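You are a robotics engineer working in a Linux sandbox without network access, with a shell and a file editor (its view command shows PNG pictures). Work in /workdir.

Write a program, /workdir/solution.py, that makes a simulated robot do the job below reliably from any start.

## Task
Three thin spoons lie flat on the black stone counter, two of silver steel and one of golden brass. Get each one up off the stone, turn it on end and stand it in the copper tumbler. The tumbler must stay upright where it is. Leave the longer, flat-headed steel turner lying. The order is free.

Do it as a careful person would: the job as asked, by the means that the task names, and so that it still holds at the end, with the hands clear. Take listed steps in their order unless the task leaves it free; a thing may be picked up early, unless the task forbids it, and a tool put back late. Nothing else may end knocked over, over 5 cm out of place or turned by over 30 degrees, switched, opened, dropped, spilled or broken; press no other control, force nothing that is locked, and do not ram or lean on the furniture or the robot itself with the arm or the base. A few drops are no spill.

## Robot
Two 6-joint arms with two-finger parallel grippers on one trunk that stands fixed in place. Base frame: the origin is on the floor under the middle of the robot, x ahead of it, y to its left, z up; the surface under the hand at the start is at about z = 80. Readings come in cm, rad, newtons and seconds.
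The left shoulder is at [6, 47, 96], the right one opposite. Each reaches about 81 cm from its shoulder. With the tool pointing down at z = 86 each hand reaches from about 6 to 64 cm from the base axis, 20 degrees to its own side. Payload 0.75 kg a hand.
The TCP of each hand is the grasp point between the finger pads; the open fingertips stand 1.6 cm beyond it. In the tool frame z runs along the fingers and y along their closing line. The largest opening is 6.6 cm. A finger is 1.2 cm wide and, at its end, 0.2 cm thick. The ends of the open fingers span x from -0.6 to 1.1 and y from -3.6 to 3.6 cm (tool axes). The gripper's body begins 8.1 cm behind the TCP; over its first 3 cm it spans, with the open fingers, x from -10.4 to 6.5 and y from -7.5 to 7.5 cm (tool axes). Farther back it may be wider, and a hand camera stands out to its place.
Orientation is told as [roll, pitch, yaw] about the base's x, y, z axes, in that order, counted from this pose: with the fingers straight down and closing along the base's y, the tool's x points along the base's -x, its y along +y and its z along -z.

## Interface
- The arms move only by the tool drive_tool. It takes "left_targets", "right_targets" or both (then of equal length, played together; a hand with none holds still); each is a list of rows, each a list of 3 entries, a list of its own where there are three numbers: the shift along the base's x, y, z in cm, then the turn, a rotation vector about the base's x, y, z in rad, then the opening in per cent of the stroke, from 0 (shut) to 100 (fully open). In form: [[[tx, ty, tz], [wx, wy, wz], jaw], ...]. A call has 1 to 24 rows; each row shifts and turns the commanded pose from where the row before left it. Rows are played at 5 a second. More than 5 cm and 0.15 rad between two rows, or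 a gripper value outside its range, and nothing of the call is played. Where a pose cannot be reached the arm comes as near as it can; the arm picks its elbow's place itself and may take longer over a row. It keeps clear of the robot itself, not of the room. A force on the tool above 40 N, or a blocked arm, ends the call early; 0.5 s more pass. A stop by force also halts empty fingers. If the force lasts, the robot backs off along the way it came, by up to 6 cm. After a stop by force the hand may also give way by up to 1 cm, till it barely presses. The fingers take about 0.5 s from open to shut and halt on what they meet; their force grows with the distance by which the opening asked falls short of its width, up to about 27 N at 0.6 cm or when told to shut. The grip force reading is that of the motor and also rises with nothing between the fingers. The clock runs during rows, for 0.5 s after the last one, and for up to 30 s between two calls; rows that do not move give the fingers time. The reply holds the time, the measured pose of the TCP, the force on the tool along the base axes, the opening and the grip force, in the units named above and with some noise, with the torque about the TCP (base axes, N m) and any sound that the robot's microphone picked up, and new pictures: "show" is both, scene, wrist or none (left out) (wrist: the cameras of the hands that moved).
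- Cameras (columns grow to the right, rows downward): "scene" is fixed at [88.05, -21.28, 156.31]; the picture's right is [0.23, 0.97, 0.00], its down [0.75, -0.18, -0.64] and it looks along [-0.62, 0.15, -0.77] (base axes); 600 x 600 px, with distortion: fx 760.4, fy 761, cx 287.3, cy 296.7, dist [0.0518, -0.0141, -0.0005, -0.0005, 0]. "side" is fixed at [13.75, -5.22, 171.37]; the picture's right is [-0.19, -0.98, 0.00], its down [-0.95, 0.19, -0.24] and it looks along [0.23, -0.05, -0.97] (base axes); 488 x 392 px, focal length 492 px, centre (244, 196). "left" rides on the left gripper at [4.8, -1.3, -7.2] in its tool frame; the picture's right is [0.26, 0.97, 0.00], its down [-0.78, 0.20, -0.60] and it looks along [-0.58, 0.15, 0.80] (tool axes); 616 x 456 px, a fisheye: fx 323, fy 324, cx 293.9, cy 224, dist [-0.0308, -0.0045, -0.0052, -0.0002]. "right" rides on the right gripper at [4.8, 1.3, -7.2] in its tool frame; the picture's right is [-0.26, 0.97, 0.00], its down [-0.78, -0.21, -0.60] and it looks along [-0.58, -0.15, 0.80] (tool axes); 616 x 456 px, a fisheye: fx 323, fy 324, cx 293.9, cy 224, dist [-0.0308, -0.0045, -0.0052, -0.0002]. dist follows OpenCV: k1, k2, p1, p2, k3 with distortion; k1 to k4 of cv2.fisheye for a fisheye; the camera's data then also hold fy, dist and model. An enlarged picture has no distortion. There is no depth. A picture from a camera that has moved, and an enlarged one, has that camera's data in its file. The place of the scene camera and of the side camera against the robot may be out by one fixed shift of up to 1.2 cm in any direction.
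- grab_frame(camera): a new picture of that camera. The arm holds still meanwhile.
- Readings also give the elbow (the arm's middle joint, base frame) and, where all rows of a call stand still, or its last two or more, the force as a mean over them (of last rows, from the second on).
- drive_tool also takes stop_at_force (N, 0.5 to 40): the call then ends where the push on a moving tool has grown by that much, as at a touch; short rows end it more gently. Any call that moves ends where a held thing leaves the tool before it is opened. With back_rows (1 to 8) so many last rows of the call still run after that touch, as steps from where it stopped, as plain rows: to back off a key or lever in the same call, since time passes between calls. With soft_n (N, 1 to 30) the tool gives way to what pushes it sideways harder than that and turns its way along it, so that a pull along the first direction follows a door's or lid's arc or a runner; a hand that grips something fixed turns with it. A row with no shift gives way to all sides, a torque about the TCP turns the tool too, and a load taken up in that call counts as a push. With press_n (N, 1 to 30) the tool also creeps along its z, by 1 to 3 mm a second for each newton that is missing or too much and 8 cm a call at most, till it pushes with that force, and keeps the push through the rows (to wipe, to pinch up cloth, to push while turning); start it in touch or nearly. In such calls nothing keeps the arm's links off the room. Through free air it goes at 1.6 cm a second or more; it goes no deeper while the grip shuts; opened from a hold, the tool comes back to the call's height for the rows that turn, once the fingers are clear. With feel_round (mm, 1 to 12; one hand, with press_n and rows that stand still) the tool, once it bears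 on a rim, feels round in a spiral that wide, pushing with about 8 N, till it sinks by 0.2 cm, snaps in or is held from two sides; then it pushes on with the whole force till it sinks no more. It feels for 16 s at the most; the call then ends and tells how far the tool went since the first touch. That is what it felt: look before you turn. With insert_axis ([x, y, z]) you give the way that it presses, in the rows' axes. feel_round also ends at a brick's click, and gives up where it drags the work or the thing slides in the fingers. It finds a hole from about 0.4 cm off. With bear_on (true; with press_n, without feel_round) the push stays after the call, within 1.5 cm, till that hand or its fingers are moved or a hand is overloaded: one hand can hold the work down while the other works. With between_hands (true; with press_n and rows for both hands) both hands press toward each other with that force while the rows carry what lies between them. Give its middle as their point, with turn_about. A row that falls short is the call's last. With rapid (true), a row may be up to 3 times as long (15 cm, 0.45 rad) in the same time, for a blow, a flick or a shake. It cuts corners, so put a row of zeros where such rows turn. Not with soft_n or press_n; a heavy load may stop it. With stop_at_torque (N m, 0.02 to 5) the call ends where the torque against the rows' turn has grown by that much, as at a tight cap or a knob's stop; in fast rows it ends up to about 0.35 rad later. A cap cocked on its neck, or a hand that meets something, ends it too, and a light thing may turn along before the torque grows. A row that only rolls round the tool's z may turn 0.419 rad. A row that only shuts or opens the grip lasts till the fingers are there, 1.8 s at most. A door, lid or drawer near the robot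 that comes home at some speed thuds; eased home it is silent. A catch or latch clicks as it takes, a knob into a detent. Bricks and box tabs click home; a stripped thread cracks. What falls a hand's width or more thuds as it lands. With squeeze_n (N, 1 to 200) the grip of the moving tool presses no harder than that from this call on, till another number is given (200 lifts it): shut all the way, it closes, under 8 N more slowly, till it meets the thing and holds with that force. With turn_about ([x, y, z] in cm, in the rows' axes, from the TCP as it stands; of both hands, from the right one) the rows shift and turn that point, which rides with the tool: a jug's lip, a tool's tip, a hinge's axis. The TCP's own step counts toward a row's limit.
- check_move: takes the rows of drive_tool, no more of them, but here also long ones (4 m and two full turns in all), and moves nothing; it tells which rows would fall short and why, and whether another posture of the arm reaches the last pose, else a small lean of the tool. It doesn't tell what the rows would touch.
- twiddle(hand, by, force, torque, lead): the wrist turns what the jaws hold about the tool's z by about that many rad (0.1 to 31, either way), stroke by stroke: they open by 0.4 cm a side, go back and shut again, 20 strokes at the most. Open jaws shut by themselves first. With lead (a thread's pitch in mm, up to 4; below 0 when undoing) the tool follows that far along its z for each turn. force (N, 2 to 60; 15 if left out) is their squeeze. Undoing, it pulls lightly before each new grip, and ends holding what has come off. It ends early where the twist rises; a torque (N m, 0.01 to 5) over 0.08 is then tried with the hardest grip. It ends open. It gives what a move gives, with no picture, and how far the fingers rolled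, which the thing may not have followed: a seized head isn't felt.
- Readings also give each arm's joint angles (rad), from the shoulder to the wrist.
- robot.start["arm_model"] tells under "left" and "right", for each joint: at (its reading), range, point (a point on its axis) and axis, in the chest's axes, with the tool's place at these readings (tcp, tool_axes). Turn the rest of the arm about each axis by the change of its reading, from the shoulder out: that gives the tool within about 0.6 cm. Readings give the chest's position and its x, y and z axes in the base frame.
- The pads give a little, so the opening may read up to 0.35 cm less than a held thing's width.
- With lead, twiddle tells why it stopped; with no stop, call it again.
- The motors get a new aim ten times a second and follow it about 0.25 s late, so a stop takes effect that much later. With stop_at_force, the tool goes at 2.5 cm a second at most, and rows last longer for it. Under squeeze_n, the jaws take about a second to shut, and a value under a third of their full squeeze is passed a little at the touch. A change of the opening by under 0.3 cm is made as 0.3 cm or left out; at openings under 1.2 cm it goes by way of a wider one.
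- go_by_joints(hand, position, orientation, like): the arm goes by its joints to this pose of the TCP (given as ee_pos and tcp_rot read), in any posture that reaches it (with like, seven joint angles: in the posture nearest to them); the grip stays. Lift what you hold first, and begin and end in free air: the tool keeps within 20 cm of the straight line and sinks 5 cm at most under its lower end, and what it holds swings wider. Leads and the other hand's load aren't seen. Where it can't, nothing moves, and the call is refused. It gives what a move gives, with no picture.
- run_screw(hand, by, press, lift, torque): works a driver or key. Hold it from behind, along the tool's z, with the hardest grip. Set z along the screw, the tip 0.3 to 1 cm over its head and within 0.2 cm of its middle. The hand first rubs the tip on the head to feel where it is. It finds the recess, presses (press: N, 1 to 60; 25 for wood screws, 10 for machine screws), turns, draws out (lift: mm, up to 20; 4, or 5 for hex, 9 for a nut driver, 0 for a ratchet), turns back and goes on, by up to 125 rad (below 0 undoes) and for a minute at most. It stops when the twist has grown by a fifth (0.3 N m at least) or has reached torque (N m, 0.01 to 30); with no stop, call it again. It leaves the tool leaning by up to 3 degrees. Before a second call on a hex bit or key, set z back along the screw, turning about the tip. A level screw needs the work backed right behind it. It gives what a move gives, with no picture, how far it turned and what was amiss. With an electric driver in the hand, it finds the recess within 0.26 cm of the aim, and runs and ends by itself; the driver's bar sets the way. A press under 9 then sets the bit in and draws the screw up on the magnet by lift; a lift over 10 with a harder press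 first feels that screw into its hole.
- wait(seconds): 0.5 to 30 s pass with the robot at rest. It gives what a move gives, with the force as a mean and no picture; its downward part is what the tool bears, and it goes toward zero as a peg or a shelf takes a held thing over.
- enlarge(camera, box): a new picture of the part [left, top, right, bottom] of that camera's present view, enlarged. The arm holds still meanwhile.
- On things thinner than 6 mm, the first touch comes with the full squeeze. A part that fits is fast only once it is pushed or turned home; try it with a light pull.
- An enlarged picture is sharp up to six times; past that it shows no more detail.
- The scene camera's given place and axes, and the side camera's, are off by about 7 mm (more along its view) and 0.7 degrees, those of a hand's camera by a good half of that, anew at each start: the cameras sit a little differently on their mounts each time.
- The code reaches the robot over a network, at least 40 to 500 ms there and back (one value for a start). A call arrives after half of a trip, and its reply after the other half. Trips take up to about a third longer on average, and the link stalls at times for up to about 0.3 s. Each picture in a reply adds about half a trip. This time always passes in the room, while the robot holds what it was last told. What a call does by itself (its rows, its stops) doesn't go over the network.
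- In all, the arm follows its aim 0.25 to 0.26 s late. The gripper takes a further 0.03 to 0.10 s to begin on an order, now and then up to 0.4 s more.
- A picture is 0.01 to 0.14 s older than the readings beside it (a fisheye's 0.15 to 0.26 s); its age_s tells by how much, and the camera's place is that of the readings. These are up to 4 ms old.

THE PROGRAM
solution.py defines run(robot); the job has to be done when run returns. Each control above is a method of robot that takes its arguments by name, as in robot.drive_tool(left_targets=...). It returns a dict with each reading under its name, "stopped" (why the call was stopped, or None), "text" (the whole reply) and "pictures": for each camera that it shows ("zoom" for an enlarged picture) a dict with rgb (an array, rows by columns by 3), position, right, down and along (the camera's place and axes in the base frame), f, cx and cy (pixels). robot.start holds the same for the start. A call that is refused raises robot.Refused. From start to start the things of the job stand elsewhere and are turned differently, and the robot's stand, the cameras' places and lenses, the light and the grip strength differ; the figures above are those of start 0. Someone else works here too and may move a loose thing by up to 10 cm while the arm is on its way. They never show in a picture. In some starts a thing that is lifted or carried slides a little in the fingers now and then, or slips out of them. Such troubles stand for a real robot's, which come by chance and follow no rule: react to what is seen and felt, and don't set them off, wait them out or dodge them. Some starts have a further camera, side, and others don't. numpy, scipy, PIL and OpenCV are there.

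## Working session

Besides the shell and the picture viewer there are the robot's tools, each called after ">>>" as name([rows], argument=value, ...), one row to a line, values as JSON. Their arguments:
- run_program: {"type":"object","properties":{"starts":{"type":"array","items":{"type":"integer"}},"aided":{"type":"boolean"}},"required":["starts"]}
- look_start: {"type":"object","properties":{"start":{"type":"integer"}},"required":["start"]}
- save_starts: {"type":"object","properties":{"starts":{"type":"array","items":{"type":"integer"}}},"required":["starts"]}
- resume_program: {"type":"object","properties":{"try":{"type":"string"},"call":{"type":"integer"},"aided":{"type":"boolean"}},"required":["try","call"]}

Start 0 reads:
time: 0.0
left_ee_pos: [34.88, 5.89, 101.12]
left_tcp_rot: [0.012, 0.009, -0.002]
left_force: [-0.3, -0.8, 0.9]
left_torque: [0.03, -0.01, 0.0]
left_gripper_width: 6.6
left_finger_force: 0.1
left_joint angles: [0.958, 0.546, 0.0, 0.939, 0.0, 1.672, 0.956]
left_elbow: [17.9, 30.1, 118.5]
right_ee_pos: [43.59, -33.63, 101.52]
right_tcp_rot: [-0.004, 0.011, 0.001]
right_force: [0.7, 0.0, 1.6]
right_torque: [-0.04, 0.06, 0.02]
right_gripper_width: 6.6
right_finger_force: 0.0
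right_joint angles: [0.342, 0.148, 0.0, 1.532, 0.002, 1.471, 0.339]
right_elbow: [15.7, -43.5, 124.8]
chest position: [0.02, 0.02, 96.01]
chest axes: [[1.0, -0.0002, 0.0], [0.0002, 1.0, 0.0], [0.0, 0.0, 1.0]]
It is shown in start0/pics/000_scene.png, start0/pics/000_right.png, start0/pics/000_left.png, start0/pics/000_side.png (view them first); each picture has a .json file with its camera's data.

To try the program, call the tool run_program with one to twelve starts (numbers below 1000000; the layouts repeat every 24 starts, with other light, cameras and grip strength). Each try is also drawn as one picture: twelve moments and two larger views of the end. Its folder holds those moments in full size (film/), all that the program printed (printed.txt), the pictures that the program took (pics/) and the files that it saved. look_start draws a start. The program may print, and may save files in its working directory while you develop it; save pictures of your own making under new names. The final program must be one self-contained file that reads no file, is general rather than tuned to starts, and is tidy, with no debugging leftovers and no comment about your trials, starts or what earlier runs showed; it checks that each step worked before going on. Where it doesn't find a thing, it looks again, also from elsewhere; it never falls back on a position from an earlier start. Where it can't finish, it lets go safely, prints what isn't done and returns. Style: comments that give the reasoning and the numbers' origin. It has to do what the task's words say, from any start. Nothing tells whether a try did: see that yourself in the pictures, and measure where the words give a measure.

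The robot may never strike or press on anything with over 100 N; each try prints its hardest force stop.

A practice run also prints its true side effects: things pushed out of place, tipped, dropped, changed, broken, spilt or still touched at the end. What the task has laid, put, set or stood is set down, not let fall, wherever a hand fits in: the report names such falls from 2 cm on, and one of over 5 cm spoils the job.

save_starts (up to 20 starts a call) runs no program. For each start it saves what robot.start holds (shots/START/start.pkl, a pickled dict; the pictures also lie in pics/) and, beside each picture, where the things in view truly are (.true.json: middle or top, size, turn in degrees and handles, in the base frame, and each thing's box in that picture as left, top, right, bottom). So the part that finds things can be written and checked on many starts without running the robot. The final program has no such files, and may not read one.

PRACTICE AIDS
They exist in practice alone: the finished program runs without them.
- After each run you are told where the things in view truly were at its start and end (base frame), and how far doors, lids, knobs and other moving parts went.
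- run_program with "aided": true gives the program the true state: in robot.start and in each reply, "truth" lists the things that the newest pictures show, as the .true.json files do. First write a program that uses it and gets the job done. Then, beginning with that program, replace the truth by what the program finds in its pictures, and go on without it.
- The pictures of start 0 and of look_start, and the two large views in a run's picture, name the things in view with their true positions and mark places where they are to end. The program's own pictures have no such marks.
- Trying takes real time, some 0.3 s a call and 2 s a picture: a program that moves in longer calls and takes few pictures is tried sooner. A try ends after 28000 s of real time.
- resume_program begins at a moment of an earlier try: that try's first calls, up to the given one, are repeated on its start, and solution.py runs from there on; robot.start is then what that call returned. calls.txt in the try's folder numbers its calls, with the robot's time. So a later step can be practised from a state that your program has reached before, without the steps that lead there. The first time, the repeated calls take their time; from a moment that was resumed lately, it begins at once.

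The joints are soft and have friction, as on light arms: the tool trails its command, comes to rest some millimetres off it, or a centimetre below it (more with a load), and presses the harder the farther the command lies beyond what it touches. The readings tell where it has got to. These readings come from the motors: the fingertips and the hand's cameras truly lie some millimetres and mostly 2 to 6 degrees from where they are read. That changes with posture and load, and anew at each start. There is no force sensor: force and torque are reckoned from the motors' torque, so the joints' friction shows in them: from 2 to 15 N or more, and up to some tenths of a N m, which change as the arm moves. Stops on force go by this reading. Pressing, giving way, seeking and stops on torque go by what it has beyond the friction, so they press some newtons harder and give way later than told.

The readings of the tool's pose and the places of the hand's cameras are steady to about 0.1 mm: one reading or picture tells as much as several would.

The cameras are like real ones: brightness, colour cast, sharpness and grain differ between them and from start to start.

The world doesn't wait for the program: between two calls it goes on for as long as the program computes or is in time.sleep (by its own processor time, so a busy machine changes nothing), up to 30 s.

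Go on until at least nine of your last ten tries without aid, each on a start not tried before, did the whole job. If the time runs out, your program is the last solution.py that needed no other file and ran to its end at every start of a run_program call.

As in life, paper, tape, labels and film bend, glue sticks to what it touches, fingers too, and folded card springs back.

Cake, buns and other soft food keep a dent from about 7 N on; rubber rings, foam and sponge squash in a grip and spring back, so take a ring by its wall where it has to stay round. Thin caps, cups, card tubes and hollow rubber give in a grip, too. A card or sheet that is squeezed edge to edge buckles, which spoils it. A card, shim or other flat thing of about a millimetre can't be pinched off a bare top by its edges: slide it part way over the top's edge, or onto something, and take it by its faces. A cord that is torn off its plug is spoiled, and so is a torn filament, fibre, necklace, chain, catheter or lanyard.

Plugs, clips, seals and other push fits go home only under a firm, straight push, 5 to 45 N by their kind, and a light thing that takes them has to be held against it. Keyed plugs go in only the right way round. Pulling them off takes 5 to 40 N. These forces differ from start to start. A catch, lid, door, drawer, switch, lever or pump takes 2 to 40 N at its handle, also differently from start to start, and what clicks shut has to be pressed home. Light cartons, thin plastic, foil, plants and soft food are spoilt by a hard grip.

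```bash
cd /workdir; ls -laR . | head -50; cat start0/pics/*.json; nproc; free -g; python3 -c "import cv2, numpy, scipy; print(cv2.__version__, numpy.__version__, scipy.__version__)"; pip list 2>/dev/null
```

```text
.:
total 16
drwxr-xr-x  4 agent agent 4096 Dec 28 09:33 .
drwxr-xr-x 22 root  root  4096 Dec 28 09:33 ..
drwxr-xr-x  2 agent agent 4096 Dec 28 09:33 pics
drwxr-xr-x  3 agent agent 4096 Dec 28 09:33 start0

./pics:
total 8
drwxr-xr-x 2 agent agent 4096 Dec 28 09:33 .
drwxr-xr-x 4 agent agent 4096 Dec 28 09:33 ..

./start0:
total 12
drwxr-xr-x 3 agent agent 4096 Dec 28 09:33 .
drwxr-xr-x 4 agent agent 4096 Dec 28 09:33 ..
drwxr-xr-x 2 agent agent 4096 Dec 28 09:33 pics

./start0/pics:
total 1528
drwxr-xr-x 2 agent agent   4096 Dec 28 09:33 .
drwxr-xr-x 3 agent agent   4096 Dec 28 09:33 ..
-rw-r--r-- 1 agent agent    271 Jan  1  1970 000_left.json
-rw-r--r-- 1 agent agent 382476 Jan  1  1970 000_left.png
-rw-r--r-- 1 agent agent    276 Jan  1  1970 000_right.json
-rw-r--r-- 1 agent agent 425854 Jan  1  1970 000_right.png
-rw-r--r-- 1 agent agent    276 Jan  1  1970 000_scene.json
-rw-r--r-- 1 agent agent 463374 Jan  1  1970 000_scene.png
-rw-r--r-- 1 agent agent    197 Jan  1  1970 000_side.json
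-rw-r--r-- 1 agent agent 261453 Jan  1  1970 000_side.png
{"position": [30.14, 4.5, 108.37], "right": [-0.2546, 0.9669, 0.0138], "down": [0.7812, 0.1972, 0.5923], "along": [0.57, 0.1615, -0.8056], "f": 323.0, "cx": 293.9, "cy": 224.0, "fy": 324.0, "dist": [-0.0308, -0.0045, -0.0052, -0.0002], "model": "fisheye", "age_s": 0.238}{"position": [38.81, -32.31, 108.8], "right": [0.2538, 0.9673, -0.0066], "down": [0.7823, -0.2013, 0.5894], "along": [0.5687, -0.1548, -0.8078], "f": 323.0, "cx": 293.9, "cy": 224.0, "fy": 324.0, "dist": [-0.0308, -0.0045, -0.0052, -0.0002], "model": "fisheye", "age_s": 0.18}{"position": [88.05, -21.28, 156.31], "right": [0.2343, 0.9722, 0.0], "down": [0.7452, -0.1796, -0.6422], "along": [-0.6243, 0.1505, -0.7665], "f": 760.4, "cx": 287.3, "cy": 296.7, "fy": 761.0, "dist": [0.0518, -0.0141, -0.0005, -0.0005, 0], "model": "radial", "age_s": 0.049}{"position": [13.75, -5.22, 171.37], "right": [-0.1948, -0.9808, 0.0], "down": [-0.9526, 0.1892, -0.2383], "along": [0.2337, -0.0464, -0.9712], "f": 492.4, "cx": 244.0, "cy": 196.0, "age_s": 0.039}2
               total        used        free      shared  buff/cache   available
Mem:               3           0           3           0           0           3
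Swap:              0           0           0
4.12.0 2.3.5 1.16.1
```

View /workdir/start0/pics/000_scene.png

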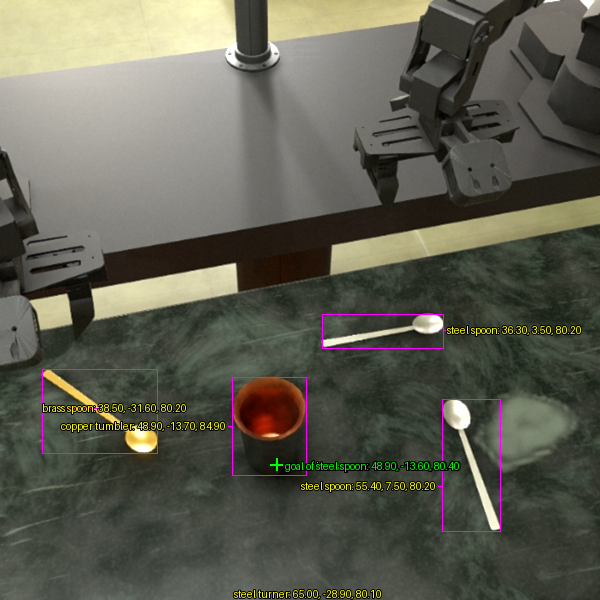

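View /workdir/start0/pics/000_right.png

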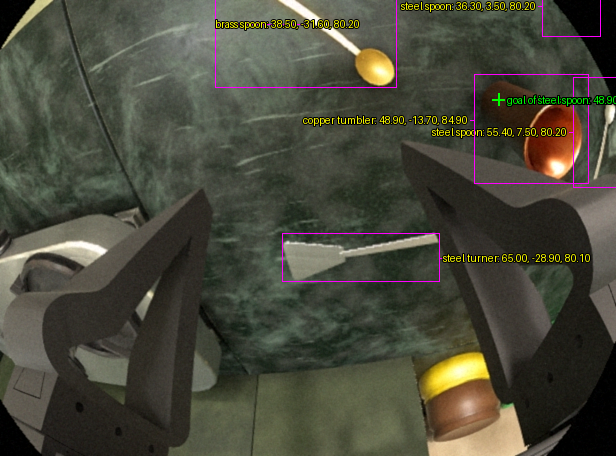

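View /workdir/start0/pics/000_left.png

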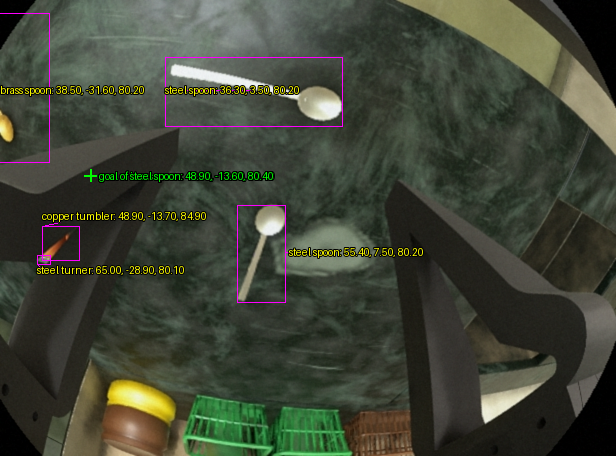

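View /workdir/start0/pics/000_side.png

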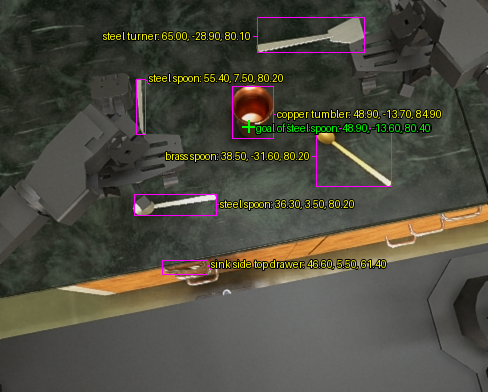

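>>> save_starts(starts=[0,1,2,3,4,5,6,7,8,9,10,11,12,13,14,15,16,17,18,19])

```text
shots/0: start.pkl, pics/000_scene.true.json, pics/000_right.true.json, pics/000_left.true.json, pics/000_side.true.json
shots/1: start.pkl, pics/000_scene.true.json, pics/000_right.true.json, pics/000_left.true.json, pics/000_side.true.json
shots/2: start.pkl, pics/000_scene.true.json, pics/000_right.true.json, pics/000_left.true.json, pics/000_side.true.json
shots/3: start.pkl, pics/000_scene.true.json, pics/000_right.true.json, pics/000_left.true.json, pics/000_side.true.json
shots/4: start.pkl, pics/000_scene.true.json, pics/000_right.true.json, pics/000_left.true.json, pics/000_side.true.json
shots/5: start.pkl, pics/000_scene.true.json, pics/000_right.true.json, pics/000_left.true.json, pics/000_side.true.json
shots/6: start.pkl, pics/000_scene.true.json, pics/000_right.true.json, pics/000_left.true.json, pics/000_side.true.json
shots/7: start.pkl, pics/000_scene.true.json, pics/000_right.true.json, pics/000_left.true.json, pics/000_side.true.json
shots/8: start.pkl, pics/000_scene.true.json, pics/000_right.true.json, pics/000_left.true.json, pics/000_side.true.json
shots/9: start.pkl, pics/000_scene.true.json, pics/000_right.true.json, pics/000_left.true.json, pics/000_side.true.json
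shots/10: start.pkl, pics/000_scene.true.json, pics/000_right.true.json, pics/000_left.true.json, pics/000_side.true.json
shots/11: start.pkl, pics/000_scene.true.json, pics/000_right.true.json, pics/000_left.true.json, pics/000_side.true.json
shots/12: start.pkl, pics/000_scene.true.json, pics/000_right.true.json, pics/000_left.true.json, pics/000_side.true.json
shots/13: start.pkl, pics/000_scene.true.json, pics/000_right.true.json, pics/000_left.true.json, pics/000_side.true.json
shots/14: start.pkl, pics/000_scene.true.json, pics/000_right.true.json, pics/000_left.true.json, pics/000_side.true.json
shots/15: start.pkl, pics/000_scene.true.json, pics/000_right.true.json, pics/000_left.true.json, pics/000_side.true.json
shots/16: start.pkl, pics/000_scene.true.json, pics/000_right.true.json, pics/000_left.true.json, pics/000_side.true.json
shots/17: start.pkl, pics/000_scene.true.json, pics/000_right.true.json, pics/000_left.true.json, pics/000_side.true.json
shots/18: start.pkl, pics/000_scene.true.json, pics/000_right.true.json, pics/000_left.true.json, pics/000_side.true.json
shots/19: start.pkl, pics/000_scene.true.json, pics/000_right.true.json, pics/000_left.true.json, pics/000_side.true.json
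```

>>> save_starts(starts=[20,21,22,23,24,25,26,27,28,29,30,31,32,33,34,35,36,37,38,39])

```text
shots/20: start.pkl, pics/000_scene.true.json, pics/000_right.true.json, pics/000_left.true.json, pics/000_side.true.json
shots/21: start.pkl, pics/000_scene.true.json, pics/000_right.true.json, pics/000_left.true.json, pics/000_side.true.json
shots/22: start.pkl, pics/000_scene.true.json, pics/000_right.true.json, pics/000_left.true.json, pics/000_side.true.json
shots/23: start.pkl, pics/000_scene.true.json, pics/000_right.true.json, pics/000_left.true.json, pics/000_side.true.json
shots/24: start.pkl, pics/000_scene.true.json, pics/000_right.true.json, pics/000_left.true.json, pics/000_side.true.json
shots/25: start.pkl, pics/000_scene.true.json, pics/000_right.true.json, pics/000_left.true.json, pics/000_side.true.json
shots/26: start.pkl, pics/000_scene.true.json, pics/000_right.true.json, pics/000_left.true.json, pics/000_side.true.json
shots/27: start.pkl, pics/000_scene.true.json, pics/000_right.true.json, pics/000_left.true.json, pics/000_side.true.json
shots/28: start.pkl, pics/000_scene.true.json, pics/000_right.true.json, pics/000_left.true.json, pics/000_side.true.json
shots/29: start.pkl, pics/000_scene.true.json, pics/000_right.true.json, pics/000_left.true.json, pics/000_side.true.json
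shots/30: start.pkl, pics/000_scene.true.json, pics/000_right.true.json, pics/000_left.true.json, pics/000_side.true.json
shots/31: start.pkl, pics/000_scene.true.json, pics/000_right.true.json, pics/000_left.true.json, pics/000_side.true.json
shots/32: start.pkl, pics/000_scene.true.json, pics/000_right.true.json, pics/000_left.true.json, pics/000_side.true.json
shots/33: start.pkl, pics/000_scene.true.json, pics/000_right.true.json, pics/000_left.true.json, pics/000_side.true.json
shots/34: start.pkl, pics/000_scene.true.json, pics/000_right.true.json, pics/000_left.true.json, pics/000_side.true.json
shots/35: start.pkl, pics/000_scene.true.json, pics/000_right.true.json, pics/000_left.true.json, pics/000_side.true.json
shots/36: start.pkl, pics/000_scene.true.json, pics/000_right.true.json, pics/000_left.true.json, pics/000_side.true.json
shots/37: start.pkl, pics/000_scene.true.json, pics/000_right.true.json, pics/000_left.true.json, pics/000_side.true.json
shots/38: start.pkl, pics/000_scene.true.json, pics/000_right.true.json, pics/000_left.true.json, pics/000_side.true.json
shots/39: start.pkl, pics/000_scene.true.json, pics/000_right.true.json, pics/000_left.true.json, pics/000_side.true.json
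```

```bash
cd /workdir; ls -R shots/0; cat shots/0/pics/*.true.json; python3 - <<'E'
import pickle, numpy as np, pprint
s=pickle.load(open('shots/0/start.pkl','rb'))
for k,v in s.items():
    if k=='pictures':
        for c,p in v.items():
            print(c,{a:(b.shape if a=='rgb' else b) for a,b in p.items()})
    else: print(k,':'); pprint.pprint(v,width=200)
E
```

```text
shots/0:
pics
start.pkl

shots/0/pics:
000_left.json
000_left.png
000_left.true.json
000_right.json
000_right.png
000_right.true.json
000_scene.json
000_scene.png
000_scene.true.json
000_side.json
000_side.png
000_side.true.json
{"time_s": 0.0, "things": [{"name": "steel spoon", "centre": [36.3, 3.5, 80.2], "size": [15.0, 3.0, 0.5], "yaw": 88.0, "tilt": 0, "foot_top_z": [80.0, 80.5], "box": [165, 57, 342, 126]}, {"name": "tumbler", "top": [48.9, -13.6, 80.4], "size": [3.6, 3.6], "yaw": -74.0}, {"name": "brass spoon", "centre": [38.5, -31.6, 80.2], "size": [17.0, 3.0, 0.5], "yaw": 40.0, "tilt": 0, "foot_top_z": [80.0, 80.5], "box": [-47, 13, 49, 162]}, {"name": "steel spoon", "centre": [55.4, 7.5, 80.2], "size": [15.0, 3.0, 0.5], "yaw": 175.0, "tilt": 0, "foot_top_z": [80.0, 80.5], "box": [237, 205, 285, 302]}, {"name": "copper tumbler", "centre": [48.9, -13.7, 84.9], "size": [6.6, 6.7, 9.8], "yaw": -74.0, "tilt": 0, "foot_top_z": [80.0, 89.8], "box": [42, 226, 79, 260]}, {"name": "steel turner", "centre": [65.0, -28.9, 80.1], "size": [22.0, 6.5, 0.3], "yaw": -90.0, "tilt": 0, "foot_top_z": [80.0, 80.3], "box": [37, 255, 50, 264]}, {"name": "sink side top drawer", "centre": [46.6, 5.5, 61.4], "handles": [[25.6, 5.5, 64.0]], "moves": "slides", "axis": [-1.0, 0.0, 0.0], "now": 0.0, "shut_open": [0.0, 36.8]}]}{"time_s": 0.0, "things": [{"name": "steel spoon", "centre": [36.3, 3.5, 80.2], "size": [15.0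, 3.0, 0.5], "yaw": 88.0, "tilt": 0, "foot_top_z": [80.0, 80.5], "box": [542, -20, 600, 36]}, {"name": "tumbler", "top": [48.9, -13.6, 80.4], "size": [3.6, 3.6], "yaw": -74.0}, {"name": "brass spoon", "centre": [38.5, -31.6, 80.2], "size": [17.0, 3.0, 0.5], "yaw": 40.0, "tilt": 0, "foot_top_z": [80.0, 80.5], "box": [215, -36, 396, 87]}, {"name": "steel spoon", "centre": [55.4, 7.5, 80.2], "size": [15.0, 3.0, 0.5], "yaw": 175.0, "tilt": 0, "foot_top_z": [80.0, 80.5], "box": [573, 77, 628, 187]}, {"name": "copper tumbler", "centre": [48.9, -13.7, 84.9], "size": [6.6, 6.7, 9.8], "yaw": -74.0, "tilt": 0, "foot_top_z": [80.0, 89.8], "box": [474, 74, 588, 183]}, {"name": "steel turner", "centre": [65.0, -28.9, 80.1], "size": [22.0, 6.5, 0.3], "yaw": -90.0, "tilt": 0, "foot_top_z": [80.0, 80.3], "box": [282, 233, 439, 281]}, {"name": "sink side top drawer", "centre": [46.6, 5.5, 61.4], "handles": [[25.6, 5.5, 64.0]], "moves": "slides", "axis": [-1.0, 0.0, 0.0], "now": 0.0, "shut_open": [0.0, 36.8]}]}{"time_s": 0.0, "things": [{"name": "steel spoon", "centre": [36.3, 3.5, 80.2], "size": [15.0, 3.0, 0.5], "yaw": 88.0, "tilt": 0, "foot_top_z": [80.0, 80.5], "box": [322, 314, 443, 348]}, {"name": "tumbler", "top": [48.9, -13.6, 80.4], "size": [3.6, 3.6], "yaw": -74.0}, {"name": "brass spoon", "centre": [38.5, -31.6, 80.2], "size": [17.0, 3.0, 0.5], "yaw": 40.0, "tilt": 0, "foot_top_z": [80.0, 80.5], "box": [42, 369, 157, 453]}, {"name": "steel spoon", "centre": [55.4, 7.5, 80.2], "size": [15.0, 3.0, 0.5], "yaw": 175.0, "tilt": 0, "foot_top_z": [80.0, 80.5], "box": [442, 399, 500, 531]}, {"name": "copper tumbler", "centre": [48.9, -13.7, 84.9], "size": [6.6, 6.7, 9.8], "yaw": -74.0, "tilt": 0, "foot_top_z": [80.0, 89.8], "box": [232, 377, 306, 475]}, {"name": "steel turner", "centre":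 [65.0, -28.9, 80.1], "size": [22.0, 6.5, 0.3], "yaw": -90.0, "tilt": 0, "foot_top_z": [80.0, 80.3], "box": [234, 604, 265, 612]}, {"name": "sink side top drawer", "centre": [46.6, 5.5, 61.4], "handles": [[25.6, 5.5, 64.0]], "moves": "slides", "axis": [-1.0, 0.0, 0.0], "now": 0.0, "shut_open": [0.0, 36.8]}]}{"time_s": 0.0, "things": [{"name": "steel spoon", "centre": [36.3, 3.5, 80.2], "size": [15.0, 3.0, 0.5], "yaw": 88.0, "tilt": 0, "foot_top_z": [80.0, 80.5], "box": [134, 194, 216, 215]}, {"name": "tumbler", "top": [48.9, -13.6, 80.4], "size": [3.6, 3.6], "yaw": -74.0}, {"name": "brass spoon", "centre": [38.5, -31.6, 80.2], "size": [17.0, 3.0, 0.5], "yaw": 40.0, "tilt": 0, "foot_top_z": [80.0, 80.5], "box": [316, 128, 391, 186]}, {"name": "steel spoon", "centre": [55.4, 7.5, 80.2], "size": [15.0, 3.0, 0.5], "yaw": 175.0, "tilt": 0, "foot_top_z": [80.0, 80.5], "box": [136, 79, 145, 134]}, {"name": "copper tumbler", "centre": [48.9, -13.7, 84.9], "size": [6.6, 6.7, 9.8], "yaw": -74.0, "tilt": 0, "foot_top_z": [80.0, 89.8], "box": [232, 86, 273, 138]}, {"name": "steel turner", "centre": [65.0, -28.9, 80.1], "size": [22.0, 6.5, 0.3], "yaw": -90.0, "tilt": 0, "foot_top_z": [80.0, 80.3], "box": [257, 17, 364, 52]}, {"name": "sink side top drawer", "centre": [46.6, 5.5, 61.4], "handles": [[25.6, 5.5, 64.0]], "moves": "slides", "axis": [-1.0, 0.0, 0.0], "now": 0.0, "shut_open": [0.0, 36.8], "box": [162, 260, 207, 274]}]}stopped :
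None
text :
('time: 0.0\n'
 'left_ee_pos: [34.88, 5.89, 101.12]\n'
 'left_tcp_rot: [0.012, 0.009, -0.002]\n'
 'left_force: [-0.3, -0.8, 0.9]\n'
 'left_torque: [0.03, -0.01, 0.0]\n'
 'left_gripper_width: 6.6\n'
 'left_finger_force: 0.1\n'
 'left_joint angles: [0.958, 0.546, 0.0, 0.939, 0.0, 1.672, 0.956]\n'
 'left_elbow: [17.9, 30.1, 118.5]\n'
 'right_ee_pos: [43.59, -33.63, 101.52]\n'
 'right_tcp_rot: [-0.004, 0.011, 0.001]\n'
 'right_force: [0.7, 0.0, 1.6]\n'
 'right_torque: [-0.04, 0.06, 0.02]\n'
 'right_gripper_width: 6.6\n'
 'right_finger_force: 0.0\n'
 'right_joint angles: [0.342, 0.148, 0.0, 1.532, 0.002, 1.471, 0.339]\n'
 'right_elbow: [15.7, -43.5, 124.8]\n'
 'chest position: [0.02, 0.02, 96.01]\n'
 'chest axes: [[1.0, -0.0002, 0.0], [0.0002, 1.0, 0.0], [0.0, 0.0, 1.0]]')
time :
0.0
left_ee_pos :
[34.88, 5.89, 101.12]
left_tcp_rot :
[0.012, 0.009, -0.002]
left_force :
[-0.3, -0.8, 0.9]
left_torque :
[0.03, -0.01, 0.0]
left_gripper_width :
6.6
left_finger_force :
0.1
left_joint angles :
[0.958, 0.546, 0.0, 0.939, 0.0, 1.672, 0.956]
left_elbow :
[17.9, 30.1, 118.5]
right_ee_pos :
[43.59, -33.63, 101.52]
right_tcp_rot :
[-0.004, 0.011, 0.001]
right_force :
[0.7, 0.0, 1.6]
right_torque :
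[-0.04, 0.06, 0.02]
right_gripper_width :
6.6
right_finger_force :
0.0
right_joint angles :
[0.342, 0.148, 0.0, 1.532, 0.002, 1.471, 0.339]
right_elbow :
[15.7, -43.5, 124.8]
chest position :
[0.02, 0.02, 96.01]
chest axes :
[[1.0, -0.0002, 0.0], [0.0002, 1.0, 0.0], [0.0, 0.0, 1.0]]
scene {'position': array([ 88.05, -21.28, 156.31]), 'right': array([0.2343, 0.9722, 0.    ]), 'down': array([ 0.7452, -0.1796, -0.6422]), 'along': array([-0.6243,  0.1505, -0.7665]), 'f': 760.4, 'cx': 287.3, 'cy': 296.7, 'fy': 761.0, 'dist': array([ 0.0518, -0.0141, -0.0005, -0.0005,  0.    ]), 'model': 'radial', 'age_s': 0.049, 'rgb': (600, 600, 3)}
right {'position': array([ 38.81, -32.31, 108.8 ]), 'right': array([ 0.2538,  0.9673, -0.0066]), 'down': array([ 0.7823, -0.2013,  0.5894]), 'along': array([ 0.5687, -0.1548, -0.8078]), 'f': 323.0, 'cx': 293.9, 'cy': 224.0, 'fy': 324.0, 'dist': array([-0.0308, -0.0045, -0.0052, -0.0002]), 'model': 'fisheye', 'age_s': 0.18, 'rgb': (456, 616, 3)}
left {'position': array([ 30.14,   4.5 , 108.37]), 'right': array([-0.2546,  0.9669,  0.0138]), 'down': array([0.7812, 0.1972, 0.5923]), 'along': array([ 0.57  ,  0.1615, -0.8056]), 'f': 323.0, 'cx': 293.9, 'cy': 224.0, 'fy': 324.0, 'dist': array([-0.0308, -0.0045, -0.0052, -0.0002]), 'model': 'fisheye', 'age_s': 0.238, 'rgb': (456, 616, 3)}
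side {'position': array([ 13.75,  -5.22, 171.37]), 'right': array([-0.1948, -0.9808,  0.    ]), 'down': array([-0.9526,  0.1892, -0.2383]), 'along': array([ 0.2337, -0.0464, -0.9712]), 'f': 492.4, 'cx': 244.0, 'cy': 196.0, 'age_s': 0.039, 'rgb': (392, 488, 3)}
arm_model :
{'left': {'at': [0.95836, 0.54681, 0.0, 0.93829, 0.00052, 1.67272, 0.95557],
          'axis': [[0.0, 0.0, -1.0], [0.8182, 0.5749, 0.0], [0.0, 0.0, 0.0], [0.8182, 0.5749, 0.0], [-0.5728, 0.8152, -0.0856], [0.8182, 0.5749, -0.0006], [0.0098, -0.0129, 0.9999]],
          'point': [[6.0, 47.0, -4.8], [6.0, 47.0, 0.0], [6.0, 47.0, 0.0], [17.89, 30.08, 22.53], [29.35, 13.77, 24.24], [35.08, 5.62, 25.1], [34.97, 5.76, 14.62]],
          'range': [[-3.05433, 3.05433], [-1.81514, 1.22173], [0.0, 0.0], [0.03491, 3.10669], [-3.05433, 3.05433], [-1.8326, 2.19911], [-3.05433, 3.05433]],
          'slides': [False, False, False, False, False, False, False],
          'tcp': [34.89, 5.88, 5.13],
          'tool_axes': [[-1.0, 0.0018, 0.009], [0.002, 0.9999, 0.0129], [-0.009, 0.0129, -0.9999]]},
 'right': {'at': [0.34139, 0.14818, 0.0, 1.53327, 0.00105, 1.47184, 0.33824],
           'axis': [[0.0, 0.0, 1.0], [-0.3347, 0.9423, 0.0], [0.0, 0.0, 0.0], [-0.3347, 0.9423, 0.0], [0.9366, 0.3327, -0.1104], [-0.3346, 0.9424, 0.0011], [-0.0113, -0.0029, -0.9999]],
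           'point': [[6.0, -47.0, -4.81], [6.0, -47.0, 0.0], [6.0, -47.0, 0.0], [15.72, -43.55, 28.79], [34.45, -36.89, 26.59], [43.82, -33.57, 25.48], [43.7, -33.6, 15.01]],
           'range': [[-3.05433, 3.05433], [-1.81514, 1.22173], [0.0, 0.0], [0.03491, 3.10669], [-3.05433, 3.05433], [-1.8326, 2.19911], [-3.05433, 3.05433]],
           'slides': [False, False, False, False, False, False, False],
           'tcp': [43.6, -33.62, 5.51],
           'tool_axes': [[-0.9999, -0.0022, 0.0105], [-0.0022, 1.0, -0.0028], [-0.0105, -0.0028, -0.9999]]}}
```

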